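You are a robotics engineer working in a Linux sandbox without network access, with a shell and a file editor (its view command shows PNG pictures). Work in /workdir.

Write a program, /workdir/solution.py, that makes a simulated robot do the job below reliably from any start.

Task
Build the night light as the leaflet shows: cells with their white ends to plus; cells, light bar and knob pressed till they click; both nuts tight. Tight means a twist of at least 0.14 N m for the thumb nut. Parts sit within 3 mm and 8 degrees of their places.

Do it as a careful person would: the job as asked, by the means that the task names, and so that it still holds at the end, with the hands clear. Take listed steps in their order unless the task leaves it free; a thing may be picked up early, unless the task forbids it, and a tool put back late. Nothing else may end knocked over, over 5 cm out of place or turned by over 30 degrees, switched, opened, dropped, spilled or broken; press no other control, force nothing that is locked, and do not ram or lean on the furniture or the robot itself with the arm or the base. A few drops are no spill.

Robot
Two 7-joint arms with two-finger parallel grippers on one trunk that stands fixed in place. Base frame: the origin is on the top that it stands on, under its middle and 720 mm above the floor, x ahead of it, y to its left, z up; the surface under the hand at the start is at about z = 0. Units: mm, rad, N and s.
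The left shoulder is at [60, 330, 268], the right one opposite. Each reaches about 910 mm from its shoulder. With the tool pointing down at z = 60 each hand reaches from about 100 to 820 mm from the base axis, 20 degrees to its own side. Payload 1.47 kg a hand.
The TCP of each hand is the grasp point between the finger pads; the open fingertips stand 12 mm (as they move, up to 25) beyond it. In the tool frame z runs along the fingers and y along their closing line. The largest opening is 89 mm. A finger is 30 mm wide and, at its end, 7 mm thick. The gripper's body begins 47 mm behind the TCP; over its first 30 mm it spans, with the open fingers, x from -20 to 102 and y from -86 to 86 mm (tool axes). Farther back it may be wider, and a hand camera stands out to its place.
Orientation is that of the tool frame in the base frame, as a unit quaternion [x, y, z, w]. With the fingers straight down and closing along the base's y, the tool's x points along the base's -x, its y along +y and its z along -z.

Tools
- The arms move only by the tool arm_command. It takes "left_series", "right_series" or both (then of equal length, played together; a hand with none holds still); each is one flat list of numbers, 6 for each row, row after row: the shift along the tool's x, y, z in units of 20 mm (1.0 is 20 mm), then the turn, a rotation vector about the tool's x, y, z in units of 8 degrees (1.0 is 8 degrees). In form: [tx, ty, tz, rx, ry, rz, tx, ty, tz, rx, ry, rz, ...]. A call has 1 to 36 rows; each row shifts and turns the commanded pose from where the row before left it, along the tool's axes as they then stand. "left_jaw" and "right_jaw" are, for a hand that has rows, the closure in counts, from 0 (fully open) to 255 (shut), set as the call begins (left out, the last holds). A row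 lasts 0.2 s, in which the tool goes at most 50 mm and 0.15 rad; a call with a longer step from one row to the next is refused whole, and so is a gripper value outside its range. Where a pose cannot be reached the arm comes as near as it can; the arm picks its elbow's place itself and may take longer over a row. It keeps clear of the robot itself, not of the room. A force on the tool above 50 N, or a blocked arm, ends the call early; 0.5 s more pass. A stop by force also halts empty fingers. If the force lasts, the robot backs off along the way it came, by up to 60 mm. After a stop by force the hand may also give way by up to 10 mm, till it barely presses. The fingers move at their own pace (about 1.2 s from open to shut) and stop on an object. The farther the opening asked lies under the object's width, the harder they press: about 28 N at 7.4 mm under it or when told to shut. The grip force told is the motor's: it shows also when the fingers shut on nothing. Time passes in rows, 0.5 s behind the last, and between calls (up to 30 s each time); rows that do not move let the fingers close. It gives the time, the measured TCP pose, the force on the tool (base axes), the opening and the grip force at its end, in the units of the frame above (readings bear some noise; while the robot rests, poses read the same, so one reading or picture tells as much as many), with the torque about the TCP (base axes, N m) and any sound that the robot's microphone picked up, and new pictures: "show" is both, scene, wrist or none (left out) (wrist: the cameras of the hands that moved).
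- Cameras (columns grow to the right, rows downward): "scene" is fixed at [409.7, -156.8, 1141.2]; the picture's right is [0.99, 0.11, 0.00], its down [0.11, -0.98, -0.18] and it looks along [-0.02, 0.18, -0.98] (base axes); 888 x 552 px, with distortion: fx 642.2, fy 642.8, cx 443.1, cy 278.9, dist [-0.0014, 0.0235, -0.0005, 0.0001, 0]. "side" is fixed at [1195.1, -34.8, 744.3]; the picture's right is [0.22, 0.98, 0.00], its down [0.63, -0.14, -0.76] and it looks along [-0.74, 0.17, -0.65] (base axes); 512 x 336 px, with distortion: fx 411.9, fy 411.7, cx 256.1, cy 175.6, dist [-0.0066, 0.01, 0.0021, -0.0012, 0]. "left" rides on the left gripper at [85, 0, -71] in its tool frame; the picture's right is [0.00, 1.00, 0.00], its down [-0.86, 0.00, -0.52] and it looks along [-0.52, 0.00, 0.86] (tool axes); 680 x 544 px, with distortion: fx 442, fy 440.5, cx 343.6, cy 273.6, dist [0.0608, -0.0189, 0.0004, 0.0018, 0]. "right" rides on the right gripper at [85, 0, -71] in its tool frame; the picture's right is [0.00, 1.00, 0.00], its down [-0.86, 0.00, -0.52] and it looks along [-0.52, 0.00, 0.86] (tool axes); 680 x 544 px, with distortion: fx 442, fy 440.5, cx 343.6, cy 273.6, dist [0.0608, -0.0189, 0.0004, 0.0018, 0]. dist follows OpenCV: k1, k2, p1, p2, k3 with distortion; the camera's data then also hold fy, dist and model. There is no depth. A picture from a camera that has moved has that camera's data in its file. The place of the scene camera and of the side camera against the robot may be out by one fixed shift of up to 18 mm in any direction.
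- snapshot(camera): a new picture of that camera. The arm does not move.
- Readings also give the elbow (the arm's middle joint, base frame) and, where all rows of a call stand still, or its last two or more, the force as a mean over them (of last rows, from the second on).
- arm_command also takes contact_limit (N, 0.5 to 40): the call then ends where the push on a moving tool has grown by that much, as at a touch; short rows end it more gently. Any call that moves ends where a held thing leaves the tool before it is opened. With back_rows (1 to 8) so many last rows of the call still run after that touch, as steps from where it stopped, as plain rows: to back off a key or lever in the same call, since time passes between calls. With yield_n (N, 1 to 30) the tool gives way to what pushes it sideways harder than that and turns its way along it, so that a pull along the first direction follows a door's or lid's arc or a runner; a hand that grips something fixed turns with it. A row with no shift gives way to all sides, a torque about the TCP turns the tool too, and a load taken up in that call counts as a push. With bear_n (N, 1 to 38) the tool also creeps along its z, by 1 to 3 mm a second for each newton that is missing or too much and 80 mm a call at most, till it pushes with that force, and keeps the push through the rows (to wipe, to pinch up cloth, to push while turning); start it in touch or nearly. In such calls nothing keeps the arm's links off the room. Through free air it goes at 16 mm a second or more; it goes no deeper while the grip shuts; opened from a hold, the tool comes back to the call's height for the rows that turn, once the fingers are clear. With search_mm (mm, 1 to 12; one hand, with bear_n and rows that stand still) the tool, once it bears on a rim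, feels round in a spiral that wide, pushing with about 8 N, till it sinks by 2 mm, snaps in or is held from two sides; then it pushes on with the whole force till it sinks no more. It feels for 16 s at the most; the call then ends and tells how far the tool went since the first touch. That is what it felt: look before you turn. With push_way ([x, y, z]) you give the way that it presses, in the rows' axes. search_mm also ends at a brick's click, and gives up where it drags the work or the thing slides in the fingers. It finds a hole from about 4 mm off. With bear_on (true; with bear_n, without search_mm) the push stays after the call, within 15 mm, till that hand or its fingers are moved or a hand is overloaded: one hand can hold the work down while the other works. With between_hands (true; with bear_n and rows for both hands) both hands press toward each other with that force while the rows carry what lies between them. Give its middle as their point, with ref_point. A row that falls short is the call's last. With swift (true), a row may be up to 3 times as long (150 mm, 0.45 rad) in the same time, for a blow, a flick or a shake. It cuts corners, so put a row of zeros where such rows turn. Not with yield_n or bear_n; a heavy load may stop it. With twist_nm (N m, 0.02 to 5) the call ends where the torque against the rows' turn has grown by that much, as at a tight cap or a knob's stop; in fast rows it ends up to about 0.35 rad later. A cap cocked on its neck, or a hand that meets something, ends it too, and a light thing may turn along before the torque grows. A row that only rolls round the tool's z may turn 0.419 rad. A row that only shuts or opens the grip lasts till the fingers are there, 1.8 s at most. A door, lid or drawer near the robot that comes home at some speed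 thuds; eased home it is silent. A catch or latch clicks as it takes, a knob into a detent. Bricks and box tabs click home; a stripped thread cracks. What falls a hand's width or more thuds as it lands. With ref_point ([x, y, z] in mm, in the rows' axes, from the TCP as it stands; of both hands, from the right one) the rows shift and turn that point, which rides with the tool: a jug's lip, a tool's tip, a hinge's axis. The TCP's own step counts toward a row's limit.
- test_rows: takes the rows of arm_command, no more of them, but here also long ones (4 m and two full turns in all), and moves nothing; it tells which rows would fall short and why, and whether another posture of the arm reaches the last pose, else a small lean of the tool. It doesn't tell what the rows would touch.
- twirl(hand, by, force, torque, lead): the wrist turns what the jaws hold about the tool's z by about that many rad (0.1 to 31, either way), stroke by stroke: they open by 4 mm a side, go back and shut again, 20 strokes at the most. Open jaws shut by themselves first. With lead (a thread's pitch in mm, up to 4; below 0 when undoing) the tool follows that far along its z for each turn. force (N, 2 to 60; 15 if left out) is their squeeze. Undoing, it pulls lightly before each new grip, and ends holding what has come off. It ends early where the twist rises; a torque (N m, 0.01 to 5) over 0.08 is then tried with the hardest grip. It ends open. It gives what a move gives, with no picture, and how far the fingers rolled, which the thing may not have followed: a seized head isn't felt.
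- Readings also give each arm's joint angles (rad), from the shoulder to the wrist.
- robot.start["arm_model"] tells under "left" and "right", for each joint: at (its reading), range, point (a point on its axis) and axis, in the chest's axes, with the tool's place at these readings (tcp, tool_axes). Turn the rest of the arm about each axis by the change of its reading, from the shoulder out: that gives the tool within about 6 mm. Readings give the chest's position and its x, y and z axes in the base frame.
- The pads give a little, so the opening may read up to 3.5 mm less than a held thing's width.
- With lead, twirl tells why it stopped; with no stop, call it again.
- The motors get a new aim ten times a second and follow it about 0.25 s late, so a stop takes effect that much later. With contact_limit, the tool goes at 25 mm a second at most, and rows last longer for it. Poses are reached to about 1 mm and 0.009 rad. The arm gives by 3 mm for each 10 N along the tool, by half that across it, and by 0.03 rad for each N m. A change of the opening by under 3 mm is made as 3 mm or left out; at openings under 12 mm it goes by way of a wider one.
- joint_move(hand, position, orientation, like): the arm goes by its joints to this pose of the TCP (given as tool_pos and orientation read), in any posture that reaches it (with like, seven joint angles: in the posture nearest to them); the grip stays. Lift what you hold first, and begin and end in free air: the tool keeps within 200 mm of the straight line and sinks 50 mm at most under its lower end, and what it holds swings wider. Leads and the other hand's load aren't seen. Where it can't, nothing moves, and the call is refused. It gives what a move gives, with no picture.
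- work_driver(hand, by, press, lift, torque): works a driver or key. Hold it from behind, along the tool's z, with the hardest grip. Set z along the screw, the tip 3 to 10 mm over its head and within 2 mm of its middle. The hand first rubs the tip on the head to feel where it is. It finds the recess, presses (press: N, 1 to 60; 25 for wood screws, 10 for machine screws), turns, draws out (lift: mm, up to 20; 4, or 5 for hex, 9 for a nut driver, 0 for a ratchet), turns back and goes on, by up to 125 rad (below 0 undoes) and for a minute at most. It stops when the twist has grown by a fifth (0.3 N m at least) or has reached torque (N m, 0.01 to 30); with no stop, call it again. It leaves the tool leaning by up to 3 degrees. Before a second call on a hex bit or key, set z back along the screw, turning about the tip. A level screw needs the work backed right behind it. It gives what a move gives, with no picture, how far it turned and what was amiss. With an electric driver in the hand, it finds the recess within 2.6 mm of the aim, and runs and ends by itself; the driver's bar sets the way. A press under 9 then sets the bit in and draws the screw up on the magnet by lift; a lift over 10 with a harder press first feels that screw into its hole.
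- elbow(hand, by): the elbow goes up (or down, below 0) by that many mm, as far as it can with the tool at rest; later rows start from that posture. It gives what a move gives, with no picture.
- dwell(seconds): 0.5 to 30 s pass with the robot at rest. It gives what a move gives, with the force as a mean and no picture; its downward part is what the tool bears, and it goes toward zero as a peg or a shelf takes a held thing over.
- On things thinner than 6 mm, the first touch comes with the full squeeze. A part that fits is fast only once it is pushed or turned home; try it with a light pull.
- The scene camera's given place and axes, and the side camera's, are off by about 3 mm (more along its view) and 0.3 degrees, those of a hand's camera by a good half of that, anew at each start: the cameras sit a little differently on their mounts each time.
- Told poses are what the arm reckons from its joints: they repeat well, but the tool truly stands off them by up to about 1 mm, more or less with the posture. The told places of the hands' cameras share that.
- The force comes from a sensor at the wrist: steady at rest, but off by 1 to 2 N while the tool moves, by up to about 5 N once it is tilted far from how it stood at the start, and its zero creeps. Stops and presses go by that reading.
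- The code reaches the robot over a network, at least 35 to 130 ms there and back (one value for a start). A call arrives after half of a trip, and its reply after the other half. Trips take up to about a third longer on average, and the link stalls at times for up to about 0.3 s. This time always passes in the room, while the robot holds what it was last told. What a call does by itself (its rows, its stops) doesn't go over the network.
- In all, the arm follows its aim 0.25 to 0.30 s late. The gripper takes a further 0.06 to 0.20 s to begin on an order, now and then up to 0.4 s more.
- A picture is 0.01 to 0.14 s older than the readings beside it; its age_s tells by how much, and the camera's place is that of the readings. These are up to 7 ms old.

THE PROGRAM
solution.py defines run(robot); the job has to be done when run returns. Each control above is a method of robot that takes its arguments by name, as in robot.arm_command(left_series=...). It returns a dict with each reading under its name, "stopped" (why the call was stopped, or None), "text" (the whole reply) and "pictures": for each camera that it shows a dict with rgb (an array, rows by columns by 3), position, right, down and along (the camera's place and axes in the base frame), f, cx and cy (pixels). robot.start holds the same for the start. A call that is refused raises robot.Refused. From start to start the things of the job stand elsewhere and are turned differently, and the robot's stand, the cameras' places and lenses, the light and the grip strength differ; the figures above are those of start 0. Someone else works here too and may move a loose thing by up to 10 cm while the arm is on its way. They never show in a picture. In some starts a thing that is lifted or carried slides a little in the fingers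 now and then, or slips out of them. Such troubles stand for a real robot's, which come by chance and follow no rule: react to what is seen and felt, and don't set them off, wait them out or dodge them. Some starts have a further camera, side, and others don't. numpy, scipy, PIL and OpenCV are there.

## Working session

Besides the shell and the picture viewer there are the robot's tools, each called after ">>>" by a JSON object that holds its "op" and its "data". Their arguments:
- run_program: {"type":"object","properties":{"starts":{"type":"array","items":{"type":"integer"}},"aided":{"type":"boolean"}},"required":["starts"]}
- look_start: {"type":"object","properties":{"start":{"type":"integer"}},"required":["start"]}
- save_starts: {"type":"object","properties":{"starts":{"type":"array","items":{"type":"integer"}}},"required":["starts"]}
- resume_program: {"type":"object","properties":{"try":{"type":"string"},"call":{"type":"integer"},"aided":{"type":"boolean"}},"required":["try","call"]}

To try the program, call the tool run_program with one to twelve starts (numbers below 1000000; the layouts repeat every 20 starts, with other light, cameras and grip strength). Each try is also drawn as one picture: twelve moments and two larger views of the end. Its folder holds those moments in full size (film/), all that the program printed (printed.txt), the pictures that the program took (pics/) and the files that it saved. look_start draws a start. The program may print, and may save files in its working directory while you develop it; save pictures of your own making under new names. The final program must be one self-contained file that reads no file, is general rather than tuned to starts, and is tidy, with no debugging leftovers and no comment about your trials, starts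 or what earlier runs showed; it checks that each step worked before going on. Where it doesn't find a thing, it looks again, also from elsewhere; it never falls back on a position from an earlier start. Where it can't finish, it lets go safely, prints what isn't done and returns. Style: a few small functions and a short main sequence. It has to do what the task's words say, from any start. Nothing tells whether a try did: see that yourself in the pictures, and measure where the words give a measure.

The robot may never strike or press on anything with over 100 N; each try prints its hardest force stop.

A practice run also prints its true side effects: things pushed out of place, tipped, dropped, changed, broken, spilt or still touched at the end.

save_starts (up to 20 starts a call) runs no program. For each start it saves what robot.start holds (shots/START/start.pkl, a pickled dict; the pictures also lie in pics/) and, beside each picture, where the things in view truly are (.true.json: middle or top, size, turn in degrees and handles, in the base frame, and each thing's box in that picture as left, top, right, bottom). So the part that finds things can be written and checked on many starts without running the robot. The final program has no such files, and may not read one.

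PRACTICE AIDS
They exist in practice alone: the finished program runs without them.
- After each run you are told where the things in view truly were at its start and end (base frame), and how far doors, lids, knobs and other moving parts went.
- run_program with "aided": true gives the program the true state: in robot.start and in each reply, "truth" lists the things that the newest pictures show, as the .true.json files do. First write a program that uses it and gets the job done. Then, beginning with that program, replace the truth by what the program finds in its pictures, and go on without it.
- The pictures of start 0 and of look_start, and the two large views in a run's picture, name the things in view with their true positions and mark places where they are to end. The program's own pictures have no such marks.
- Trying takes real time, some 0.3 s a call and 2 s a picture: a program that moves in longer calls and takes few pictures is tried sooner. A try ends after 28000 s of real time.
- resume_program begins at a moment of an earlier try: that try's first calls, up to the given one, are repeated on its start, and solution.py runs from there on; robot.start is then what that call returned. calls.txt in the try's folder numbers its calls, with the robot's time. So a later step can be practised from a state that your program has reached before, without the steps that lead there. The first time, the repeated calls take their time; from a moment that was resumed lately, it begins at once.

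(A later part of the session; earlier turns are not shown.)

```bash
cd /workdir; cat src/c_vision.py
```

```text
# ------------------------------------------------------------------------------------------------------------ vision

SURE, LIKELY, FAINT = 0.6, 0.45, 0.35  # shares of an outline that lie on edges
GLARE = 250
WORK_AREA = (40, 820), (-500, 500)
SHADES = {  # each is higher on a thing of that colour than around it
    "white": lambda r, g, b: np.minimum(np.minimum(r, g), b),
    "dark": lambda r, g, b: -np.maximum(np.maximum(r, g), b),
    "grey": lambda r, g, b: b - r,
    "blue": lambda r, g, b: b - r,
    "wood": lambda r, g, b: r - (g + b) / 2,
    "green": lambda r, g, b: g - r,
    "yellow": lambda r, g, b: 0.6 * (r + g - b),
}
HUES = {  # each is well above 1 on a thing of that colour
    "blue": lambda r, g, b: b / np.maximum(r, g),
    "green": lambda r, g, b: g / np.maximum(r, b),
    "yellow": lambda r, g, b: np.minimum(r, g) / b,
}


class View:
    """A picture of a hand's camera, with the camera's frame and the hand that shows in it."""

    def __init__(self, picture, frame, hand):
        self.rgb, self.frame, self.hand, self.shades = picture["rgb"], frame, hand, {}
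        self.focus = picture["f"]
        self.lens = np.array([[picture["f"], 0, picture["cx"]], [0, picture["fy"], picture["cy"]], [0, 0, 1]])
        self.distortion = np.array(picture["dist"], float)

    @property
    def eye(self):
        return self.frame[:3, 3]

    def move(self, correction):
        self.frame = correction @ self.frame
        self.hand = [Thing(part.kind, correction @ part.frame) for part in self.hand]

    def shade(self, name):
        """The picture in one shade, freed of distortion."""
        if name not in self.shades:
            image = cv2.GaussianBlur(SHADES[name](*cv2.split(self.rgb.astype(np.float32))), (0, 0), 0.6)
            maps = cv2.initUndistortRectifyMap(self.lens, self.distortion, None, self.lens, image.shape[::-1], 5)
            self.shades[name] = cv2.remap(image, *maps, cv2.INTER_CUBIC, borderValue=np.nan)
        return self.shades[name]

    def project(self, points):
        """The pixels of points, and their depths."""
        scaled = (points - self.eye) @ self.frame[:3, :3] @ self.lens.T
        return scaled[..., :2] / np.maximum(scaled[..., 2:], 1), scaled[..., 2]

    def shows(self, points, border=0):
        pixels, depths = self.project(points)
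        return (depths > 20) & ((pixels > border) & (pixels < np.array(self.rgb.shape[1::-1]) - border)).all(-1)


def sample(image, pixels):
    return cv2.remap(image, pixels.astype(np.float32), None, cv2.INTER_LINEAR, borderValue=np.nan)


def in_line(view, thing, other):
    """Whether the other thing may cover this one in the view, or show right behind it."""
    rays = np.array([thing.middle, other.middle]) - view.eye
    ranges = norm(rays, axis=1)
    widths = np.arcsin(np.minimum(np.array([thing.kind.radius, other.kind.radius]) / ranges, 1))
    return widths[1] > 1.5 or np.arccos(np.clip(rays[0] @ rays[1] / ranges.prod(), -1, 1)) < widths.sum()


def outline(view, thing, others):
    """The thing's edge points that stand out in the view, with the outward normal across the line of sight at each."""
    kind, eye = thing.kind, thing.local(view.eye)
    rays = kind.points - eye
    on_rim = ((kind.face_a * rays).sum(1) > 0) != ((kind.face_b * rays).sum(1) > 0)
    index = np.flatnonzero(on_rim & (kind.point_shades != "None") & view.shows(apply(thing.frame, kind.points), 12))
    rays = rays[index] / norm(rays[index], axis=1)[:, None]
    normals = np.cross(rays, kind.along[index])
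    lengthwise = norm(normals, axis=1)
    normals *= (np.sign((normals * (kind.face_a + kind.face_b)[index]).sum(1)) / (lengthwise + 1e-9))[:, None]
    points, rays, normals = apply(thing.frame, kind.points[index]), *(np.array([rays, normals]) @ thing.frame[:3, :3].T)
    clear, shades = lengthwise > 0.3, kind.point_shades[index]
    if kind is BAR and len(index):
        clear &= (shades == "white") | (sample(view.shade("white"), view.project(points[None])[0])[0] < GLARE)
    for other in [thing, *(other for other in others if in_line(view, thing, other))]:
        eye, unsure = other.local(view.eye), other in view.hand or (other.kind in PANELS and other is not thing)
        clear &= ~other.kind.crossed(eye, other.local(points - 2 * rays), 1 if unsure else -0.3)
        for shade in set(shades) & set(other.kind.shades):
            chosen = shades == shade
            behind = other.local((points + 1.2 * normals + 150 * rays)[chosen])
            clear[chosen] &= ~other.kind.crossed(eye, behind, 0, other.kind.shades == shade)
    return index[clear], points[clear], normals[clear]


def find_edges(view, thing, others, reach):
    """For each outline point, the plane through the eye and the nearest edge of its shade, within reach mm.

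    Rows hold the point in the thing's frame, the plane, the edge's strength (0 to 1) and the size of a pixel there.
    """
    index, points, normals = outline(view, thing, others)
    if not len(index):
        return np.zeros((0, 9))
    pixels, depths = view.project(points)
    across = (normals @ view.frame[:3, :3])[:, :2]
    across /= norm(across, axis=1)[:, None]
    span = max(2.0, reach * view.focus / np.median(depths))
    offsets = np.arange(-np.ceil(span) - 1.5, np.ceil(span) + 1.6, 0.5)
    profiles, shades = np.zeros((len(index), len(offsets))), thing.kind.point_shades[index]
    for shade in set(shades):
        chosen = shades == shade
        profiles[chosen] = sample(view.shade(shade), pixels[chosen, None] + offsets[:, None] * across[chosen, None])
    falls, offsets = np.nan_to_num(profiles[:, :-4] - profiles[:, 4:]), offsets[2:-2]
    peaks = falls[:, 1:-1] * (falls[:, 1:-1] >= np.maximum(falls[:, :-2], falls[:, 2:]))
    best = 1 + (peaks * np.exp(-0.5 * (offsets[1:-1] / span) ** 2)).argmax(1)
    before, fall, after = np.take_along_axis(falls, best[:, None] + (-1, 0, 1), 1).T
    offset = offsets[best] + 0.5 * np.clip((before - after) / np.minimum(2 * (before - 2 * fall + after), -1e-6), -1, 1)
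    strength = np.clip((fall - 3) / 12, 0, 1) * (fall >= np.maximum(before, after))
    lines = np.column_stack([across, -(across * pixels).sum(1) - offset]) @ view.lens @ view.frame[:3, :3].T
    lines /= norm(lines, axis=1)[:, None]
    return np.column_stack([thing.kind.points[index], lines, -lines @ view.eye, strength, depths / view.focus])


def stiffness(shifts, turns, frame=np.eye(4)):
    """The weight of a belief about a frame, from how far it may be off along and about the axes of a frame."""
    axes = np.kron(np.eye(2), frame[:3, :3])
    return axes @ np.diag(1 / np.square([*shifts, *turns])) @ axes.T


def fit(kind, guess, belief, views, others, reaches=(3, 1.5, 0.8)):
    """The frame near the guess at which the kind's outline lies on edges, and the share of the outline that does."""
    frame = guess
    for reach in reaches:
        edges = np.vstack([find_edges(view, Thing(kind, frame), [*others, *view.hand], reach) for view in views])
        normals, strength, noise = edges[:, 3:6], edges[:, 7], np.hypot(0.6 * edges[:, 8], 0.2)
        for _ in range(4):
            points = apply(frame, edges[:, :3])
            misses = (points * normals).sum(1) + edges[:, 6]
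            weights = strength / (1 + (misses / np.maximum(reach / 2, noise)) ** 2) ** 2 / (3 * noise) ** 2
            rates = np.hstack([normals, np.cross(points - frame[:3, 3], normals)])
            drift = np.r_[(frame - guess)[:3, 3], turn_of(frame @ inv(guess))]
            step = np.linalg.solve(belief + rates.T * weights @ rates, -belief @ drift - rates.T @ (weights * misses))
            frame = moved(frame, step[:3], step[3:])
    return frame, (strength * np.exp(-0.25 * (misses / noise) ** 2)).sum() / (len(edges) + 5)


def mask_of(view, kind, others):
    """An image that is NaN where the view shows the robot, or a known thing that could be taken for the kind."""
    mask = np.zeros(view.rgb.shape[:2], np.float32)
    for other in [*others, *view.hand]:
        for shade, corners in zip(other.kind.shades, other.kind.corners):
            pixels, depths = view.project(apply(other.frame, corners))
            if depths.min() > 5 and (shade == kind.slices[0][0] or other.kind.name in ("hand", "leaflet", "robot")):
                hull = cv2.convexHull(np.int32(pixels))
                cv2.polylines(cv2.fillConvexPoly(mask, hull, np.nan), [hull], True, np.nan, 5)
    return mask


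def contrast_pairs(kind, shade, plane):
    """Pairs of points in a plane through the kind, one just inside and one just outside its solids of that shade."""
    span = np.arange(-1.6 * kind.radius - 10, 1.6 * kind.radius + 10, kind.step)
    points = apply(plane, grid(span, span, [0]))
    inside = (kind.outside(points)[:, kind.shades == shade].min(1) < 0.1).reshape(len(span), -1)
    depths, nearest = distance_transform_edt(binary_dilation(inside), return_indices=True)
    points, chosen = points.reshape(len(span), -1, 3), inside & (depths < 4.5)
    return np.random.default_rng(0).permutation(np.stack([points[chosen], points[tuple(nearest)][chosen]], 1))[:60]


def likely_places(kind, level, views, others, count):
    """The upright frames on the table over which the kind's outline, at that level, shows the most contrast."""
    step, masks = kind.step, [mask_of(view, kind, others) for view in views]
    border = int(1.6 * kind.radius / step) + 8
    xs, ys = (np.arange(low - border * step, high + border * step, step) for low, high in WORK_AREA)

    @lru_cache(None)
    def layer(shade, height):
        places = grid(xs, ys, [height]).reshape(len(xs), len(ys), 3)
        seen = np.array([sample(view.shade(shade) + mask, view.project(places)[0]) for view, mask in zip(views, masks)])
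        mean = cv2.divide(np.nansum(seen, 0), np.isfinite(seen).sum(0, np.float32))
        return np.maximum(mean, np.nanpercentile(mean, 90)) if kind is KNOB else mean

    def shifted(shade, point):
        row, column, tier = np.round(point / (step, step, 2 * step)).astype(int) + (border, border, 0)
        return layer(shade, 2 * step * tier)[row:row + len(xs) - 2 * border, column:column + len(ys) - 2 * border]

    yaws = np.linspace(0, 2 * pi, 1 if kind in (KNOB, NUT) else 48, endpoint=False)
    scores = np.zeros((len(yaws), len(xs) - 2 * border, len(ys) - 2 * border), np.float32)
    for shade, plane in kind.slices:
        pairs = contrast_pairs(kind, shade, plane)
        for score, yaw in zip(scores, yaws):
            for inner, outer in apply(pose((0, 0, level), (0, 0, yaw)), pairs):
                score += cv2.patchNaNs(shifted(shade, inner) - shifted(shade, outer), 0).clip(-40, 40) / len(pairs)
    best, found = scores.max(0), []
    for board in (other for other in others if other.kind is BOARD):
        places = board.local(grid(xs[border:-border], ys[border:-border], [0]))
        best[(abs(places[:, :2]) > BOARD.half[:2] + 200).any(1).reshape(best.shape)] = -99
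    for _ in range(count):
        row, column = np.unravel_index(best.argmax(), best.shape)
        found.append(pose((xs[row + border], ys[column + border], 0), (0, 0, yaws[scores[:, row, column].argmax()])))
        cv2.circle(best, (int(column), int(row)), 4, -99, -1)
    return found


def tumbled(kind, places, views, others, seed):
    """The frame near these places, turned any way, in which the kind shows the most contrast along its outline."""
    (shade, plane), dice, count = kind.slices[0], np.random.default_rng(seed), 3000
    images = [view.shade(shade) + mask_of(view, kind, others) for view in views]
    inner, outer = (contrast_pairs(kind, shade, plane) - kind.middle).transpose(1, 0, 2)
    turns = Rotation.random(count, random_state=seed)
    middles = np.resize([apply(place, kind.middle) for place in places], (count, 3))
    for spread in np.geomspace(1, 0.04, 14):
        turns = Rotation.from_rotvec(dice.normal(0, 0.4 * spread, (count, 3))) * turns
        middles = middles + dice.normal(0, 20 * spread, (count, 3))
        pairs = np.vstack([inner * (1 - spread * dice.random((len(inner), 1))), outer + 2 * spread * (outer - inner)])
        points = middles[:, None] + pairs @ turns.as_matrix().transpose(0, 2, 1)
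        seen = np.array([np.split(sample(image, view.project(points)[0]), 2, 1) for view, image in zip(views, images)])
        scores = np.nan_to_num(seen[:, 0] - seen[:, 1]).clip(-40, 40).mean((0, 2)) + points[..., 2].min(1).clip(max=0)
        best = np.resize(np.argsort(-scores)[:int(30 + 300 * spread)], count)
        turns, middles = turns[best], middles[best]
    return pose(middles[0], turns[0].as_rotvec()) @ pose(-kind.middle)


def is_possible(thing, other):
    """Whether the thing can be there beside the other one: not the same, not sunk in, nor small and half inside it."""
    if other.kind is thing.kind:
        return norm(thing.middle - other.middle) > 10
    gaps = other.kind.outside(other.local(thing.middle[None]))[0]
    if other.kind in (TABLE, BOARD) and (thing.room_to(other, 0) < -6 or gaps[0] < -1):
        return False
    return thing.kind not in SMALL or gaps[other.kind.shades != "None"].min(initial=99) > 3


def shows_hue(thing, views):
    """Whether the thing, if it is of a bright colour, shows that in one view at least."""
    kind, shade = thing.kind, thing.kind.slices[0][0]
    inside = [0.7 * corners + 0.3 * corners.mean(0) for own, corners in zip(kind.shades, kind.corners) if own == shade]
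    colours = (sample(view.rgb, view.project(apply(thing.frame, [np.vstack(inside)]))[0]) for view in views)
    return shade not in HUES or any(np.percentile(HUES[shade](*colour.T + 1.0), 60) > 1.13 for colour in colours)


def shows_pegs(bar, views):
    """Whether the views show pegs near the light bar's ends, as they do when it lies upside down."""
    spots = apply(bar.frame, [grid(x + np.arange(-2, 3), np.arange(-2, 3), [10]) for x in (-63, 63)])
    shades = np.vstack([sample(view.shade("white"), view.project(spots)[0]) for view in views])
    return np.nansum(np.sign(0.75 * shades.max(1) - shades.min(1))) > 0


def settle(kind, guesses, views, others, reaches):
    """The best fit from these guesses, as a thing, and its support. The first guess is trusted a little more."""
    def tried(guess, play=kind.play, bonus=0.0, reaches=reaches):
        belief = stiffness((20, 20, play[0]), (*play[1:], 0.3), pose(turn=(0, 0, yaw_of(guess))))
        frame, support = fit(kind, guess, belief, views, others, reaches)
        thing, fallen = Thing(kind, frame), lean_of(frame) > 1
        support *= all(is_possible(thing, other) for other in others)
        support *= any(thing.room_to(other, 12) < 12 for other in others) and shows_hue(thing, views)
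        support *= kind is not BAR or shows_pegs(thing, views) == fallen
        return support + bonus - 0.04 * (kind is COVER and fallen), thing, support

    trusted = [tried(guesses[0], bonus=0.03, reaches=some) for some in (reaches[-2:], reaches)]
    best = max(*trusted, *map(tried, guesses[1:]), key=first)
    if kind is BAR:
        best = max(best, *(tried(best[1].frame @ pose((n * LED_PITCH, 0, 0))) for n in (0, -1, 1)), key=first)
    if kind in PARTS:
        best = max(best, tried(best[1].frame, LOOSELY, -0.05), key=first)
    return best[1:]


def floor_under(point, boards):
    return BOARD_TOP * any((abs(board.local(point)[:2]) < BOARD.half[:2] + 1).all() for board in boards)


def search(kind, views, others):
    """Things of this kind that the views seem to show, each with its support, the best first.

    A part that does not show clearly on the table or the board is also sought on top of things, and turned any way.
    """
    def in_doubt():
        return kind in PARTS and max(map(second, found)) < SURE + 0.05

    def try_at(place, floor):
        if kind in (COVER, *PANELS) and place[:3, 0] @ boards[0].frame[:3, 0] < 0:
            place = place @ HALF_TURN
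        places.append(raised(place, floor))
        found.append(settle(kind, [places[-1] @ rest for rest in kind.rests], views, others, reaches))

    found, places, boards = [], [], [other for other in others if other.kind is BOARD]
    reaches = (2 * kind.step, kind.step, 2, 1)
    if kind in PANELS:
        found.append(settle(kind, [boards[0].frame @ STANDS[PANELS.index(kind)]], views, others, reaches))
    for place in likely_places(kind, kind.level, views, others, 6):
        try_at(place, floor_under(apply(place, kind.middle), boards))
    for floor in (28, 53):
        for place in likely_places(kind, floor, views, others, 3) if in_doubt() else ():
            try_at(place, floor)
    for seed in range(4):
        if in_doubt():
            found.append(settle(kind, [tumbled(kind, places, views, others, seed)], views, others, reaches))
    return sorted(found, key=second, reverse=True)


def hole_vote(knob, views):
    """Above 0 where the views show a hole in the knob's underside or none in its top; below 0 the other way round."""
    vote = 0
    for view, (height, side) in product(views, ((0, -1), (16, 1))):
        eye = knob.local(view.eye) - (0, 0, height)
        if side * eye[2] > 0.25 * norm(eye):
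            rings = apply(knob.frame, [drum(radius, height, height) for radius in (1, 2, 3, 5)])
            shades = sample(view.shade("dark"), view.project(rings)[0])
            vote += side * np.nan_to_num(0.1 - min(abs(np.diff(shades, axis=0) / np.median(shades)).mean(), 0.2))
    return vote


def align(views, board, others):
    """Shifts each view so that all agree on where the board is."""
    belief = stiffness((3, 3, 0.01), (1e-4, 1e-4, 0.003))
    seen = [fit(BOARD, board.frame, belief, [view], others, (8, 5, 3, 2))[0] for view in views]
    board.frame = moved(board.frame, np.mean([frame - board.frame for frame in seen], 0)[:3, 3])
    for view, frame in zip(views, seen):
        view.move(board.frame @ inv(frame))
```

```bash
cd /workdir; cat src/d_arm.py src/e_bench.py
```

```text
# -------------------------------------------------------------------------------------------------------------- arms

CAMERA = pose((85, 0, -70.5), (0, -0.5433, 0)) @ pose(turn=(0, 0, pi / 2))
JOINT_GIVE = 1e-3 / np.array([1500, 1500, 1000, 1000, 1000, 800, 800])
TOOL_GIVE = np.diag([0.15, 0.15, 0.3])
ROW_UNITS = np.repeat([20, np.radians(8)], 3)
STILL = np.zeros(6)
LINK_RADIUS = 55


class Trouble(Exception):
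    """A step did not work out."""


class Arm:
    """An arm with its gripper and camera. aim is the pose that it was last told; grasp, the held part's in the tool."""

    def __init__(self, robot, side):
        self.robot, self.side, self.inward = robot, side, 1 if side == "right" else -1
        self.model = {key: np.array(value, float) for key, value in robot.start["arm_model"][side].items()}
        self.chest = pose(robot.start["chest position"])
        self.shoulder = apply(self.chest, self.model["point"][0])
        self.flange = pose(self.model["tcp"], Rotation.from_matrix(self.model["tool_axes"].T).as_rotvec())
        self.camera, self.clicks, self.zero = CAMERA, 0, np.zeros(3)
        self.held = self.grasp = self.taken_at = None
        self.read(robot.start)
        self.aim, self.parking = self.tool, downward((260, -470 * self.inward, 420), -0.6 * self.inward)
        self.parked_joints = self.solve(self.parking, self.rough_joints(self.parking, 1.2))
        self.parked_links = self.links(self.parked_joints)

    def chain(self, joints):
        """The joints' points and axes, and the tool's frame, at these angles."""
        frame, points, axes = self.chest, [], []
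        for point, axis, angle in zip(self.model["point"], self.model["axis"], joints - self.model["at"]):
            points.append(apply(frame, point))
            axes.append(frame[:3, :3] @ axis)
            frame = frame @ pose(point, axis * angle) @ pose(-point)
        return np.array(points), np.array(axes), frame @ self.flange

    def rough_joints(self, goal, swing):
        """Joint angles that roughly point the arm at the goal, with the shoulder swung inward by so much."""
        offset = goal[:3, 3] - 250 * goal[:3, 2] - self.shoulder
        bearing = np.arctan2(offset[1], offset[0])
        return np.array([self.inward * bearing + swing, 0.2, -swing, 2, 0, 1, self.inward * (bearing - yaw_of(goal))])

    def solve(self, goal, like):
        """The joint angles that reach the goal, like the given ones and with the same first angle, or None."""
        joints = like.copy()
        for _ in range(25):
            points, axes, tool = self.chain(joints)
            error = np.r_[(goal - tool)[:3, 3] / 300, turn_of(goal @ inv(tool))]
            if norm(error) < 1e-3:
                joints[6] = (joints[6] + pi) % (2 * pi) - pi
                low, high = self.model["range"].T
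                return joints if np.minimum(joints - low, high - joints).min() > 0.12 and joints[3] > 0.7 else None
            rates = np.hstack([np.cross(axes, tool[:3, 3] - points) / 300, axes])[1:]
            step = np.linalg.solve(rates @ rates.T + 1e-3 * np.eye(6), rates @ error)
            joints[1:] += step / max(1, norm(step) / 0.7)
        return None

    def lifted(self, tool, joints, floor):
        """Postures like the given one that have the tool higher and higher up, and above the floor, or drawn back."""
        lifts = np.unique(np.maximum((0, 40, 90, 160, 240, 330), floor - tool[2, 3]))
        postures = [self.solve(raised(tool, lift), joints) if lift else joints for lift in lifts]
        return [posture for posture in (*postures, self.solve(tool @ pose((0, 0, -90)), joints)) if posture is not None]

    def nudged(self, joints, dice):
        return np.clip(joints + dice.normal(0, 0.35, 7), *(self.model["range"] + (0.2, -0.2)).T)

    def links(self, joints):
        """The middles of balls of LINK_RADIUS that cover the arm from the shoulder to the wrist."""
        points, axes, _ = self.chain(joints)
        shoulder, elbow, wrist = points[[1, 3, 5]]
        housing = shoulder + 70 * self.inward * axes[1]
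        return np.vstack([np.linspace(housing, points[2], 5), np.linspace(elbow, wrist, 6),
                          *(points[n] + np.outer((-45, 45), axes[n]) for n in (3, 5))])

    def hand(self, tool, gap=None):
        """The gripper, and what it holds, with the tool at this frame."""
        held = [Thing(self.held.kind, tool @ self.grasp)] if self.held else []
        return [Thing(hand_kind(round(self.gap if gap is None else gap)), tool), *held]

    def read(self, reply):
        """Takes in a reply, and tells whether the call was stopped."""
        turn = Rotation.from_quat(reply[self.side + "_orientation"]).as_rotvec()
        self.reply, self.tool = reply, pose(reply[self.side + "_tool_pos"], turn)
        self.joints, self.force, self.moment, self.gap = (
            np.array(reply[self.side + key]) for key in ("_joint angles", "_ft_force", "_moment", "_finger_gap"))
        self.gap, self.clicks = float(self.gap), self.clicks + reply["text"].count("snap")
        if reply["stopped"]:
            self.aim = self.tool
        if self.held and "left the tool" in str(reply["stopped"]):
            lost, self.held = self.held, None
            lost.frame = raised(self.tool @ self.grasp, (self.taken_at - self.tool)[2, 3])
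            raise Trouble(f"the {lost.kind.name} slipped out of the fingers")
        return bool(reply["stopped"])

    def send(self, rows, gap=None, **options):
        """Plays rows of shifts in mm and turns in rad."""
        if gap is not None:
            options[self.side + "_jaw"] = round(255 * (1 - min(gap / OPEN, 1)))
        series = (np.array(rows) / ROW_UNITS).ravel().tolist()
        return any(self.read(self.robot.arm_command(**{self.side + "_series": series[n:n + 216]}, **options))
                   for n in range(0, len(series), 216))

    def move(self, goal, step=10, **options):
        """Moves the tool straight to the goal, so many mm a row, and tells whether it was stopped."""
        change, self.aim = inv(self.aim) @ goal, goal
        count = int(max(norm(change[:3, 3]) / step, norm(turn_of(change)) / 0.1)) + 1
        shift, turn = change[:3, 3] / count, turn_of(change) / count
        return self.send([np.r_[apply(pose(turn=-n * turn), shift), turn] for n in range(count)] + [STILL], **options)

    def swing(self, joints, goal):
        """Goes by the joints to the goal in that posture, or else straight if near. Tells whether it was stopped."""
        place, orientation = goal[:3, 3].tolist(), Rotation.from_matrix(goal[:3, :3]).as_quat().tolist()
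        try:
            reply = self.robot.joint_move(hand=self.side, position=place, orientation=orientation, like=joints.tolist())
        except self.robot.Refused:
            if abs(joints - self.joints).max() > 0.6:
                raise Trouble("the arm found no way")
            return self.move(goal)
        self.aim = goal
        return self.read(reply)

    def look(self):
        self.send([STILL], show="wrist")
        picture = self.reply["pictures"][self.side]
        axes = np.column_stack([picture[key] for key in ("right", "down", "along")]) @ CAMERA[:3, :3].T
        self.tool = pose(self.tool[:3, 3], Rotation.from_matrix(axes).as_rotvec())
        return View(picture, self.tool @ self.camera, self.hand(self.tool))

    def grip(self, gap):
        self.send([STILL], gap)

    def reach(self, goal):
        """Moves to a goal close by through free air, and takes out what the arm lags behind."""
        if self.move(goal, contact_limit=8):
            raise Trouble("something is in the way")
        for _ in range(3):
            miss = (goal - self.tool)[:3, 3]
            if norm(miss) > 4:
                raise Trouble("the arm fell short")
            if norm(miss[:2]) > 0.45:
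                self.move(moved(self.aim, 0.7 * miss))
        self.zero = self.force

    def touch(self, shift):
        """Moves slowly by the shift, and tells whether the tool met something."""
        return self.move(moved(self.aim, shift), 2, contact_limit=4)

    def push(self, force):
        """Bears straight down with this force, allowing for how the arm gives."""
        points, axes, tool = self.chain(self.joints)
        rates = np.cross(axes, tool[:3, 3] - points)
        give = rates.T * JOINT_GIVE @ rates + tool[:3, :3] @ TOOL_GIVE @ tool[:3, :3].T
        self.move(moved(self.aim, give @ np.clip(self.force - self.zero - (0, 0, force), -10, 40)), 1.5)

    def roll(self, angle, step=0.4, **options):
        """Turns the tool about its own axis, and tells whether it was stopped."""
        count, self.aim = int(abs(angle) / step) + 1, self.aim @ pose(turn=(0, 0, angle))
        return self.send([(0, 0, 0, 0, 0, angle / count)] * count, **options)

    def calibrate(self, views):
        """Corrects the camera's place on the hand from where the open fingers show in these views."""
        tools = [view.hand[0].frame for view in views]
        for view, tool in zip(views, tools):
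            view.frame, view.hand = CAMERA, []
        fingers, _ = fit(OPEN_FINGERS, np.eye(4), stiffness((3, 3, 3), (1e-5,) * 3), views, [], (5, 4, 3, 2, 1, 0.6))
        self.camera = moved(CAMERA, -fingers[:3, 3])
        for view, tool in zip(views, tools):
            view.frame, view.hand = tool @ self.camera, self.hand(tool)


# ------------------------------------------------------------------------------------------------------------- bench

SURVEY_TURNS = (0, 0.5, -0.5)
SURVEY_SPOTS = [(230, 130, 430), (520, 150, 380)]


class Bench:
    """The two arms, the things known to be on the table, and the parts among them that are built onto the base."""

    def __init__(self, robot):
        self.arms = [Arm(robot, "right"), Arm(robot, "left")]
        self.things, self.built = [Thing(TABLE), Thing(STAND), Thing(BERTH), Thing(UNSEEN)], []
        self.out, self.board, self.base = self.arms[1], None, None
        self.setbacks, self.dice = 0, np.random.default_rng(0)

    def whim(self):
        """A random cost that grows with the setbacks, so that what failed is not tried the same way again."""
        return self.dice.random() * min(self.setbacks, 3)

    def others(self, *things):
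        """The things on the table but these."""
        return [thing for thing in self.things if thing not in (*things, *(arm.held for arm in self.arms))]

    def loose(self, kind):
        return [thing for thing in self.others(*self.built) if thing.kind is kind]

    def room(self, parts, limit, *ignored):
        """How far the parts are from the things on the table, up to the limit."""
        for part, thing in product(parts, self.others(*ignored)):
            limit = part.room_to(thing, limit)
        return limit

    def partner(self, arm):
        return self.arms[arm is self.arms[0]]

    def link_room(self, arm, joints, other_links=None):
        """How far the arm's links are from the tall things and from the other arm's, which is parked if not told."""
        tall = [thing.surface for thing in self.things if thing.kind in (STAND, LEAFLET, UNSEEN)]
        links, other_links = arm.links(joints), self.partner(arm).parked_links if other_links is None else other_links
        return min(cdist(links, np.vstack(tall)).min(), cdist(links, other_links).min() - LINK_RADIUS) - LINK_RADIUS

    def posture(self, arm, tool):
        """Joint angles that reach the tool frame with the links clear, or None."""
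        best, most, far = None, 8, norm(apply(tool, (0, 0, -250)) - arm.shoulder) > 550
        for swing in (0, 0.3, 0.6, 0.9, 1.2, -0.3, -0.6):
            joints = arm.solve(tool, arm.rough_joints(tool, swing))
            room = -1 if joints is None else self.link_room(arm, joints)
            if room > most:
                best, most = joints, room
            if most > 35 or (far and best is None and joints is None and swing > 0):
                break
        return best

    def strain(self, arm, tool, lift=90):
        """The cost of reaching the tool frame: for a stretched or folded elbow, a wound-up wrist and near obstacles."""
        joints = self.posture(arm, tool)
        if joints is None or arm.solve(raised(tool, lift), joints) is None:
            return np.inf
        cramped = max(0, 35 - self.link_room(arm, joints))
        return 5 * max(0, 1.5 - joints[3]) + 10 * max(0, joints[3] - 2.8) + abs(joints[6]) / 5 + cramped / 6

    def rooms(self, arm, joints):
        """How far the hand and the links are from everything in this posture, with the other arm where it is now."""
        hand, other = arm.hand(arm.chain(joints)[2]), self.partner(arm)
        limit = min(part.room_to(thing, 15) for part, thing in product(hand, other.hand(other.tool)))
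        return np.array([self.room(hand, limit), self.link_room(arm, joints, other.links(other.joints))])

    def is_clear(self, arm, route, margins):
        legs = sorted(zip(route, route[1:]), key=lambda leg: -norm(leg[1] - leg[0]))
        return all((self.rooms(arm, joints) >= margins).all() for start, end in legs
                   for joints in np.linspace(start, end, int(abs(end - start).max() / 0.06) + 3)[1:-1])

    def route(self, arm, goal):
        """Postures that lead to the goal clear of everything: up, across and down, or else by some posture aside."""
        start, end = arm.joints, arm.parked_joints if goal is arm.parking else self.posture(arm, goal)
        if end is None:
            raise Trouble("a pose is out of reach")
        hang = 10 + abs(arm.grasp[2, 3]) if arm.held and arm.held.kind in PANELS else 0
        floor = 100 + hang if norm((goal - arm.tool)[:2, 3]) > 80 else 0
        ups, downs = arm.lifted(arm.tool, start, floor), arm.lifted(goal, end, floor)
        pairs = sorted(product(range(len(ups)), range(len(downs))), key=sum)
        routes = [[start, ups[up], downs[down], end] for up, down in pairs]
        detours = [[start, up, arm.nudged((up + down) / 2, self.dice), down, end] for _, up, down, _ in routes * 8]
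        rooms = np.minimum(self.rooms(arm, start), self.rooms(arm, end))
        for wanted, route in [*product((15, 6), routes), *product([10], detours)]:
            if self.is_clear(arm, route, np.minimum(np.minimum(rooms, 1.3 * rooms), wanted) - 2):
                return route
        raise Trouble("no clear way was found")

    def follow(self, arm, goal):
        route = self.route(arm, goal)
        steps = [joints for start, end in zip(route, route[1:]) if start is not end
                 for joints in np.linspace(start, end, int(abs(end - start)[:6].max() / 0.8) + 2)[1:]]
        for joints in steps:
            if arm.swing(joints, goal if joints is steps[-1] else arm.chain(joints)[2]):
                raise Trouble("the arm was stopped on its way")

    def park(self):
        if self.out:
            self.follow(self.out, self.out.parking)
        self.out = None

    def travel(self, arm, goal):
        """Takes the tool to the goal, with the other arm out of the way."""
        if self.out is not arm:
            self.park()
        self.out = arm
        self.follow(arm, goal)

    def look_from(self, arm, tool):
        self.travel(arm, tool)
        if arm.gap < OPEN - 1:
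            arm.grip(OPEN)
        return arm.look()

    def survey(self, turn=0.0):
        """Views of the whole table from high up, by the cameras of the empty hands."""
        views = []
        for arm in (arm for arm in self.arms if not arm.held):
            own = []
            for x, y, z in SURVEY_SPOTS:
                tool = downward((x + 40 * abs(turn), -y * arm.inward, z), turn * arm.inward, 0.54)
                own.append(self.look_from(arm, tool))
            if arm.camera is CAMERA:
                arm.calibrate(own)
            views += own
        return views

    def find_fixtures(self):
        """Surveys the table, and again from elsewhere till the board and the leaflet show. Returns the views."""
        views, known = [], self.things[:-1]
        for turn in SURVEY_TURNS:
            views += self.survey(turn)
            found = [board for board, support in search(BOARD, views, known)[:1] if support > FAINT]
            if found:
                align(views, found[0], known)
                found += [leaflet for leaflet, support in search(LEAFLET, views, known + found)[:1] if support > FAINT]
            if len(found) == 2:
                break
        if not found:
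            raise Trouble("the board was not found")
        self.board, self.things = found[0], known + found
        return views

    def take_stock(self):
        """Finds the base and all parts, and looks closer at those that are in doubt."""
        for arm in self.arms:
            arm.move(raised(arm.tool, max(0, 380 - arm.tool[2, 3])), 30)
        views, supports = self.find_fixtures(), {}
        for kind in (BASE, *PARTS):
            thing, supports[thing] = search(kind, views, self.things)[0]
            self.things.append(thing)
        if not self.loose(LEAFLET) and min(supports.values()) < FAINT:
            self.things.append(Thing(UNSEEN))
            raise Trouble("the leaflet is not standing and may be lying on parts that do not show")
        self.base = self.loose(BASE)[0]
        self.locate(self.base)
        for part in (thing for thing in supports if thing.kind in PARTS and supports[thing] < SURE):
            try:
                self.locate(part)
            except Trouble:
                self.things.remove(part)

    def next_part(self, kind):
        """The topmost loose part of this kind. One that has not been seen so far is searched for again."""
        if not self.loose(kind):
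            self.things.append(search(kind, self.survey(), self.things)[0][0])
        return max(self.loose(kind), key=lambda thing: thing.middle[2])

    def build_in(self, thing):
        """Notes that the part is in its place. With the cover on, the base hides what is under it."""
        self.built.append(thing)
        if thing.kind is COVER:
            self.things, self.built, self.base.kind = self.others(*self.built), [], COVERED_BASE

    def viewpoint(self, thing, earlier):
        """The best arm and tool frame for a close look at the thing, from another side than the earlier views."""
        options = []
        for arm, extra, tilt, yaw in product(self.arms, (0, 70, 150), (0, -0.3, 0.3), np.arange(12) * pi / 6):
            distance = 150 + thing.kind.radius + extra
            tool = downward(thing.middle, yaw, tilt) @ pose(-apply(CAMERA, (0, 0, distance)))
            alike = max([0, *(abs(view.frame[:3, 0] @ tool[:3, 1] + 0.1) for view in earlier)])
            way = 2 * (arm is not self.out) + angle_between(arm.tool, tool) / 3
            cost = extra / 70 + 2 * abs(tilt) + 6 * alike + way + self.whim()
            options += [] if arm.held else [(cost, arm, tool)]
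        best = (99, None, None)
        for cost, arm, tool in sorted(options, key=first):
            if cost < best[0] and self.room(arm.hand(tool, OPEN), 20) >= 20:
                eye, points = apply(tool, CAMERA[:3, 3]), thing.surface[::7]
                hidden = np.any([other.kind.crossed(other.local(eye), other.local(points), -1)
                                 for other in self.others(thing, self.base, *self.built)], 0)
                best = min(best, (cost + 6 * hidden.mean() + self.strain(arm, tool, 50) / 2, arm, tool), key=first)
        if best[1] is None:
            raise Trouble(f"the {thing.kind.name} cannot be looked at")
        return best[1:]

    def look_at(self, thing, views):
        return [*views, self.look_from(*self.viewpoint(thing, views))]

    def on_base(self, thing):
        return (abs(self.base.local(thing.middle)[:2]) < BASE.half[:2]).all() and thing.kind in PARTS

    def shift(self, thing, frame):
        """Notes that the thing is at this frame. All that is on the base goes along with it."""
        change = frame @ inv(thing.frame)
        for part in [thing, *filter(self.on_base, self.others() if thing is self.base else ())]:
            part.frame = change @ part.frame

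    def refit(self, thing, views, guesses=(), reaches=(5, 3, 1.5, 0.8)):
        """Measures the thing anew, and tells whether the views show it."""
        if thing in (self.board, self.base):
            self.shift(thing, pose((*thing.frame[:2, 3], thing.kind.level), (0, 0, yaw_of(thing.frame))))
        found, support = settle(thing.kind, [thing.frame, *guesses], views, self.others(thing), reaches)
        if thing.kind is KNOB and hole_vote(found, views) < 0:
            found, support = settle(KNOB, [found.frame @ KNOB_FLIP], views, self.others(thing), reaches)
        if thing.kind in SMALL:
            found.frame = levelled(found.frame, thing.kind.middle, 0 if thing.kind is CELL else 2)
        if support > LIKELY:
            self.shift(thing, found.frame)
        return support > LIKELY

    def rest_guesses(self, thing):
        """Other ways in which a part may lie on its spot, at its height or on what is under it."""
        floor, flips = floor_under(thing.middle, [self.board]), BOTH_WAYS[:1 + (thing.kind is CELL)]
        spot = pose((0, 0, floor), (0, 0, np.arctan2(thing.frame[1, 0], thing.frame[0, 0])))
        rests = [spot @ flip @ rest for rest in thing.kind.rests for flip in flips]
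        return [moved(rest, (thing.middle - apply(rest, thing.kind.middle)) * (1, 1, kept))
                for rest in rests for kept in (1, 0) if thing is not self.base]

    def measure(self, thing):
        """Looks at the thing and its neighbours from two sides or more; returns the views, and whether they show it."""
        views = self.look_at(thing, self.look_at(thing, []))
        for other in self.others(thing, *self.built):
            if other.kind in (BOARD, self.base.kind, BAR, CELL, KNOB) and other.room_to(thing, 30) < 30:
                self.refit(other, views)
        seen = self.refit(thing, views, self.rest_guesses(thing))
        if seen and thing.kind in (KNOB, NUT) and lean_of(thing.frame) > 0.25:
            views = self.look_at(thing, self.look_at(thing, views))
            seen = self.refit(thing, views, self.rest_guesses(thing))
        return views, seen

    def locate(self, thing):
        """Measures the thing; where it is not seen, searches for it nearby and then all over the table."""
        views, seen = self.measure(thing)
        if not seen and self.on_base(thing):
            self.locate(self.base)
            views, seen = self.measure(thing)
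        for turn in () if seen else (None, *SURVEY_TURNS[::-1]):
            views, tried = views if turn is None else self.survey(turn), []
            others = self.others(thing, *(self.built if thing is self.base else ()))
            for found, support in search(thing.kind, views, others):
                if support > FAINT and all(norm(found.middle - place) > 15 for place in tried):
                    tried.append(found.middle)
                    self.shift(thing, found.frame)
                    if self.measure(thing)[1]:
                        return
        if not seen:
            raise Trouble(f"the {thing.kind.name} was not found")
```

```bash
cd /workdir; sed -n 1,290p src/f_steps.py
```

```text
# ---------------------------------------------------------------------------------------------------------- handling

def grips(width, height, beyond, offsets=(0,), tilts=(0,), rolls=(0,), yaws=(0, pi)):
    """Grips across a part, as cost, width and tool frame; the fingertips go so far beyond a point at that height."""
    def grip(yaw, offset, tilt, roll):
        aside = np.clip(offset, -12, 12)
        point = apply(pose(turn=(0, 0, yaw)), (offset - aside, 0, height))
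        depth = beyond + 0.27 * width * abs(roll) - tip_reach(width)
        tool = downward(point, yaw, tilt) @ pose(turn=(roll, 0, 0)) @ pose((aside, 0, depth))
        return abs(offset) / 15 + 4 * abs(tilt) + 3 * abs(roll), width, tool

    return [grip(*choice) for choice in product(yaws, offsets, tilts, rolls)]


def either_way(*values):
    return [0, *values, *-np.array(values)]


def righting_grips(width, height):
    """Grips on a round part from any side, costed by how far from upright the hand can set it down."""
    def cost(offset, tilt):
        return abs(offset) / 15 + 15 * max(0, tilt - 1.15, -0.7 - tilt)

    return [(cost(offset, tilt), *grips(width, height, 4, [offset], [tilt])[0][1:])
            for offset, tilt in product(either_way(4, 8), np.arange(-2.8, 3.3, 0.2))]


def clutching_grips(part):
    """Grips from above on a small part as it lies, across whichever direction it is narrow enough in."""
    options = []
    for turn in ROUND:
        frame = inv(part.frame) @ pose(part.middle) @ turn
        across = apply(inv(frame), part.kind.surface)[:, 1]
        frame = frame @ pose((0, (across.min() + across.max()) / 2, 0))
        options += [(cost, width, frame @ grip) for cost, width, grip in grips(
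            np.ptp(across), 0, 3, either_way(6, 12), either_way(0.3), yaws=[0]) if width < NARROW]
    return options


def face_grips(height):
    """Grips on a panel from above, with the fingertips at that height or, at a cost, higher up."""
    return [(extra / 5, *grip[1:]) for extra in (0, 10, 18) for grip in grips(4, height + extra, 0)]


def corner_grips(kind):
    """Grips on a panel's faces, at its outermost corner in any direction."""
    frames = [pose(turn=(0, angle, 0)) for angle in np.arange(12) * pi / 6]
    corners = [kind.surface[(kind.surface @ frame[:3, 2]).argmax()] * (1, 0, 1) for frame in frames]
    return [(cost, 4, pose(corner) @ frame @ grip) for corner, frame in zip(corners, frames)
            for cost, beyond in ((3, 18), (12, 10)) for _, _, grip in grips(4, 0, beyond)]


def passing_grips(flip, width, height, beyond):
    """Grips near either end of a part that lies overturned so, which leave its middle free for the other hand."""
    options = grips(width, height, beyond, (55, -55), rolls=either_way(0.25))
    return [(cost, width, inv(flip) @ grip) for cost, _, grip in options]


# turns leave a part the same; grips serve to build it in, spare grips only to move it to a free spot, and passing grips
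# to hand it over; entry is how far above its seat it may first meet something, and slack how far it rests unpressed.
Handling = namedtuple("Handling", "turns entry slack grips spare passing", defaults=[[]])
ROUND = [pose(turn=(0, 0, angle)) for angle in np.arange(24) * pi / 12]
ROLLED = [pose((0, 0, 6.9), (angle, 0, 0)) @ pose((0, 0, -6.9)) for angle in either_way(0.15)]
TAB_GRIPS = [(4 * lift, TAB, face @ pose(turn=(pi / 2, 0, 0)) @ downward((0, -9, lift - 2 + tip_reach(TAB)), yaw))
             for lift, face, yaw in product((0.5, 1.2, 1.9), BOTH_WAYS, (pi / 2, -pi / 2))]
HANDLING = {
    CELL: Handling(
        ROLLED, entry=13, slack=8.5,
        grips=grips(13.8, 6.9, 3.5, either_way(6, 12), either_way(0.15, 0.3)),
        spare=[*grips(13.8, 6.9, 3.5, either_way(18, 26, 31), either_way(0.3)),
               *grips(13.8, 6.9, -0.5, either_way(8), (0.4, -0.4)),
               *grips(49, 6.9, 3.5, either_way(4, 9, 13), either_way(0.25, 0.5), yaws=(pi / 2, -pi / 2))]),
    BAR: Handling(
        BOTH_WAYS, entry=8, slack=6,
        grips=grips(35.8, 9.9, 4.3, either_way(15, 30), either_way(0.15), either_way(0.2, 0.4), [0]),
        spare=grips(35.8, 9.9, 4.3, either_way(45, 58, 70)[1:], either_way(0.15), either_way(0.2, 0.4), [0]),
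        passing=passing_grips(BAR_FLIP, 35.8, 4.9, 3.5)),
    COVER: Handling(
        [np.eye(4)], entry=49, slack=2,
        grips=grips(59, 26, 10, either_way(15)),
        spare=grips(59, 30, 5, either_way(35)),
        passing=[grip for way in zip(COVER_FLIPS, (38, 59, 38), (46, 26, 46)) for grip in passing_grips(*way, 8)]),
    NUT: Handling(
        ROUND, entry=11, slack=7, grips=grips(22, 9.5, 4.5, either_way(4, 8), yaws=[0]), spare=righting_grips(22, 9.5)),
    KNOB: Handling(
        ROUND, entry=11, slack=5, grips=grips(21, 9, 4, either_way(4, 8), yaws=[0]), spare=righting_grips(21, 8)),
    **{kind: Handling(
        [np.eye(4)], entry=13, slack=2.5, grips=face_grips(height), spare=corner_grips(kind), passing=TAB_GRIPS)
       for kind, height in zip(PANELS, (18, 55, 88))},
}
MEETING_SPOTS = [(480, 0, 170), (540, -60, 220), (440, -80, 300)]
NARROW = 30
Plan = namedtuple("Plan", "cost arm widths gap grip take_turn put_turn", defaults=[None] * 6)


def rate_tool(bench, tool, gaps, thing):
    """The cost of closing the fingers with the tool at this frame, for leaning and for being near other things."""
    lean, room = pi - lean_of(tool), 4 * (lean_of(tool) > pi - 1)
    for gap, back in zip((*gaps, gaps[0]), (0, 0, 20)):
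        room = room > 0.3 and bench.room([Thing(hand_kind(round(gap)), tool @ pose((0, 0, -back)))], room, thing)
    return (4 - room) ** 2 / 3 + 3 * lean + 10 * max(0, lean - 0.3) if room > 0.3 else np.inf


def cheapest(bench, tools, gaps, thing):
    """For each arm, the cost and the index of the cheapest among these tool frames."""
    best = {arm: (np.inf, 0) for arm in bench.arms}
    rated = [(rate_tool(bench, tool, gaps, thing) + bench.whim(), n) for n, tool in enumerate(tools)]
    for (cost, n), arm in product(sorted(rated), best):
        if cost < best[arm][0]:
            best[arm] = min(best[arm], (cost + bench.strain(arm, tools[n]), n))
    return best


def plan_grip(bench, thing, choices, target=None):
    """The best of these grips for taking the thing and putting it at the target.

    With no target it is only taken, and a small part may then turn its narrowest side to the fingers.
    """
    handling, best = HANDLING[thing.kind], Plan(np.inf)
    options = [(cost + extra, width, width + play, grip)
               for play, extra in ((13, 0), (7, 1.5), (4.5, 6)) for cost, width, grip in choices]
    for cost, width, gap, grip in sorted(options, key=first):
        if cost > best.cost:
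            break
        least = 13.8 if target is None and thing.kind in SMALL and width < NARROW else width
        takes = cheapest(bench, [thing.frame @ turn @ grip for turn in handling.turns], (gap, least), thing)
        puts = dict.fromkeys(takes, (0, 0))
        if target is not None and cost + min(takes.values())[0] < best.cost:
            tools = [raised(target, handling.slack) @ turn @ grip for turn in handling.turns]
            puts = cheapest(bench, tools, (width + 8, width), thing)
        for arm in bench.arms:
            total = cost + takes[arm][0] + puts[arm][0] + 0.7 * (arm is not bench.out)
            if total < best.cost:
                turns = handling.turns[takes[arm][1]], handling.turns[puts[arm][1]]
                best = Plan(total, arm, (least, width), gap, grip, *turns)
    return best


def plan_removal(bench, part):
    """The best grip for just taking the part away from where it lies."""
    handling = HANDLING[part.kind]
    plan = plan_grip(bench, part, handling.grips + handling.spare)
    return plan_grip(bench, part, clutching_grips(part)) if part.kind in SMALL and not plan.arm else plan


def take(bench, thing, plan):
    """Closes the fingers on the thing, from close by and after a last look at it."""
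    arm, name = plan.arm, thing.kind.name
    belief = stiffness((3, 3, 0.5), (0.01, 0.01, 0.03), arm.tool)
    thing.frame, support = fit(thing.kind, thing.frame, belief, [arm.look()], bench.others(thing))
    if support < LIKELY:
        raise Trouble(f"the {name} is not where it was")
    goal = thing.frame @ plan.take_turn @ plan.grip
    arm.reach(goal @ pose((0, 0, -26 if thing.kind in (COVER, *PANELS) else -16)))
    if arm.touch(goal[:3, 2] * (inv(arm.tool) @ goal)[2, 3]):
        arm.move(arm.aim @ pose((0, 0, -0.7)))
    deep_enough = (inv(arm.tool) @ goal)[2, 3] < 2.5
    if deep_enough:
        arm.grip(0)
    if not deep_enough or not plan.widths[0] - 4 < arm.gap < plan.widths[1] + 2:
        arm.grip(plan.gap)
        arm.move(goal @ pose((0, 0, -45)))
        raise Trouble(f"the {name} was not caught")
    in_hand = inv(arm.tool) @ thing.frame @ plan.take_turn
    arm.held, arm.taken_at = thing, arm.aim
    arm.grasp = moved(in_hand, (0, -apply(in_hand, thing.kind.middle)[1], 0))


def pick(bench, thing, plan):
    """Takes the thing and lifts it."""
    arm = plan.arm
    arm.grip(plan.gap)
    bench.travel(arm, thing.frame @ plan.take_turn @ plan.grip @ pose((0, 0, -45)))
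    take(bench, thing, plan)
    arm.move(arm.aim @ pose((0, 0, -20)), 4)
    arm.move(arm.aim @ pose((0, 0, -30)))


def free_spot(bench, arm):
    """A tool frame that has the held part on a free spot of the board, as little askew as the hand can turn it."""
    def askew(tilt):
        frame = downward((0, 0, 0), 0, tilt) @ held.frame
        return (abs(frame[2, 0]) if held.kind is CELL else lean_of(frame)) + abs(tilt) / 9

    held = Thing(arm.held.kind, arm.grasp)
    tilt = min(np.arange(-0.4, 0.86, 0.05), key=askew)
    spots = apply(bench.board.frame, grid(np.arange(-250, 251, 25), np.arange(-110, 111, 22), [0]))
    spots = sorted(spots, key=lambda spot: norm(spot - (440, 0, 0)) + norm(spot - arm.tool[:3, 3]) / 2)
    for (clearing, strain), spot in product(zip(CLEARINGS, (3, 6, 99)), spots):
        if bench.room([Thing(clearing, pose(spot))], 4) < 4:
            continue
        tools = [downward((0, 0, 0), yaw, tilt) for yaw in np.arange(12) * pi / 6]
        for tool in sorted(tools, key=lambda tool: angle_between(arm.tool, tool)):
            lowest = min(part.surface[:, 2].min() for part in arm.hand(tool))
            tool = moved(tool, (*(spot - apply(tool, held.middle))[:2], BOARD_TOP - lowest))
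            if bench.room(arm.hand(raised(tool, 8), arm.gap + 10), 7) >= 7 and bench.strain(arm, tool) < strain:
                return tool
    raise Trouble("there is no free spot")


def release(arm):
    """Opens the fingers a little and draws them back."""
    arm.held.frame, arm.held = arm.tool @ arm.grasp, None
    arm.grip(max(arm.gap + 10, 14))
    arm.move(arm.aim @ pose((0, 0, -55)))


def set_down(bench, arm, tool):
    """Lowers the held part till it rests, with the tool near this frame, and lets go."""
    bench.travel(arm, raised(tool, 35))
    arm.reach(raised(tool, 18))
    arm.touch((0, 0, -22))
    release(arm)


def rate_meeting(bench, giver, giving, taking):
    """The cost of having both tools at these frames, or infinity where the arms would come near each other."""
    arms, tools = (giver, bench.partner(giver)), (giving, taking)
    if taking[2, 2] > 0.2 or taking[1, 2] * giver.inward > -0.3:
        return np.inf
    cost = sum(bench.strain(arm, tool) for arm, tool in zip(arms, tools))
    if cost == np.inf or cdist(*(arm.links(bench.posture(arm, tool)) for arm, tool in zip(arms, tools))).min() < 130:
        return np.inf
    hands = [Thing(hand_kind(round(OPEN)), tool) for tool in tools]
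    return cost - hands[0].room_to(hands[1], 6) - bench.room([*giver.hand(giving), hands[1]], 25)


def plan_handover(bench, giver, target):
    """The best tool frame for holding an overturned part out, and the plan for the hand that takes it to the target."""
    handling, taker, options = HANDLING[giver.held.kind], bench.partner(giver), []
    plans = [Plan(bench.strain(taker, target @ turn @ grip), taker, (width, width), width + 16, turn @ grip, np.eye(4))
             for cost, width, grip in handling.grips for turn in handling.turns if cost == 0]
    for place, yaw, lean, roll in product(MEETING_SPOTS, either_way(0.5), (pi / 4, pi / 2), np.arange(4) * pi / 2):
        giving = downward(place, yaw) @ pose(turn=(giver.inward * lean, 0, 0)) @ pose(turn=(0, 0, roll))
        for plan in plans:
            cost = plan.cost + rate_meeting(bench, giver, giving, giving @ giver.grasp @ plan.grip)
            options.append((cost + abs(yaw) + bench.whim(), giving, plan))
    cost, giving, plan = min(options, key=first)
    if cost == np.inf:
        raise Trouble("the hands cannot meet")
    return giving, plan


def hand_over(bench, giver, target):
    """Passes an overturned part to the other hand, which takes it by its top."""
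    part, (giving, plan) = giver.held, plan_handover(bench, giver, target)
    bench.travel(giver, giving)
    part.frame, taker = giver.tool @ giver.grasp, plan.arm
    try:
        taker.grip(plan.gap)
        bench.follow(taker, part.frame @ plan.grip @ pose((0, 0, -45)))
        take(bench, part, plan)
        taker.taken_at, bench.out = target @ plan.grip, taker
        release(giver)
    finally:
        idle = bench.partner(bench.out)
        bench.follow(idle, idle.parking)


def refit_held(arm, view, grasp):
    """Measures how the part sits in the fingers, which took it with this grasp. A tall one may have slid far down."""
    kind, tool = view.hand.pop().kind, view.hand[0].frame
    along, pitch = (0.15, 0.004) if kind in (NUT, KNOB, *PANELS) else (3, 0.03)
    belief = stiffness((along, 0.4, 2), (0.1 if kind is BAR else 0.005, pitch, 0.004), tool)
    guesses = [tool @ pose((0, 0, slide)) @ grasp for slide in range(0, 36 if kind in (COVER, *PANELS) else 1, 5)]
    frame, support = max((fit(kind, guess, belief, [view], [], (4, 2.5, 1.5, 0.8)) for guess in guesses), key=second)
    if support > FAINT:
        arm.grasp = inv(tool) @ frame
    view.hand.append(Thing(kind, tool @ arm.grasp))
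    return support


def tap_rim(arm, tool):
    """Taps the held panel on the rim beside its slot, which shows how far it has slid in the fingers."""
    arm.reach(raised(tool, 16))
    if arm.touch((0, 0, -22)):
        arm.grasp = pose((0, 0, (arm.tool - tool)[2, 3])) @ arm.grasp
    arm.move(raised(arm.tool, 8), 4)


def over_seat(arm, anchor, seat, height, side=0):
    """The tool frame that has the held part so high over its seat, which is given in the anchor's frame."""
    return raised(anchor.frame @ seat @ pose((0, side, 0)) @ inv(arm.grasp), height)


def sight_seat(bench, arm, anchor, seat, grasp):
    """Measures the anchor and the held part, first from beside the seat and then from right over it."""
    def look_from(tool):
```

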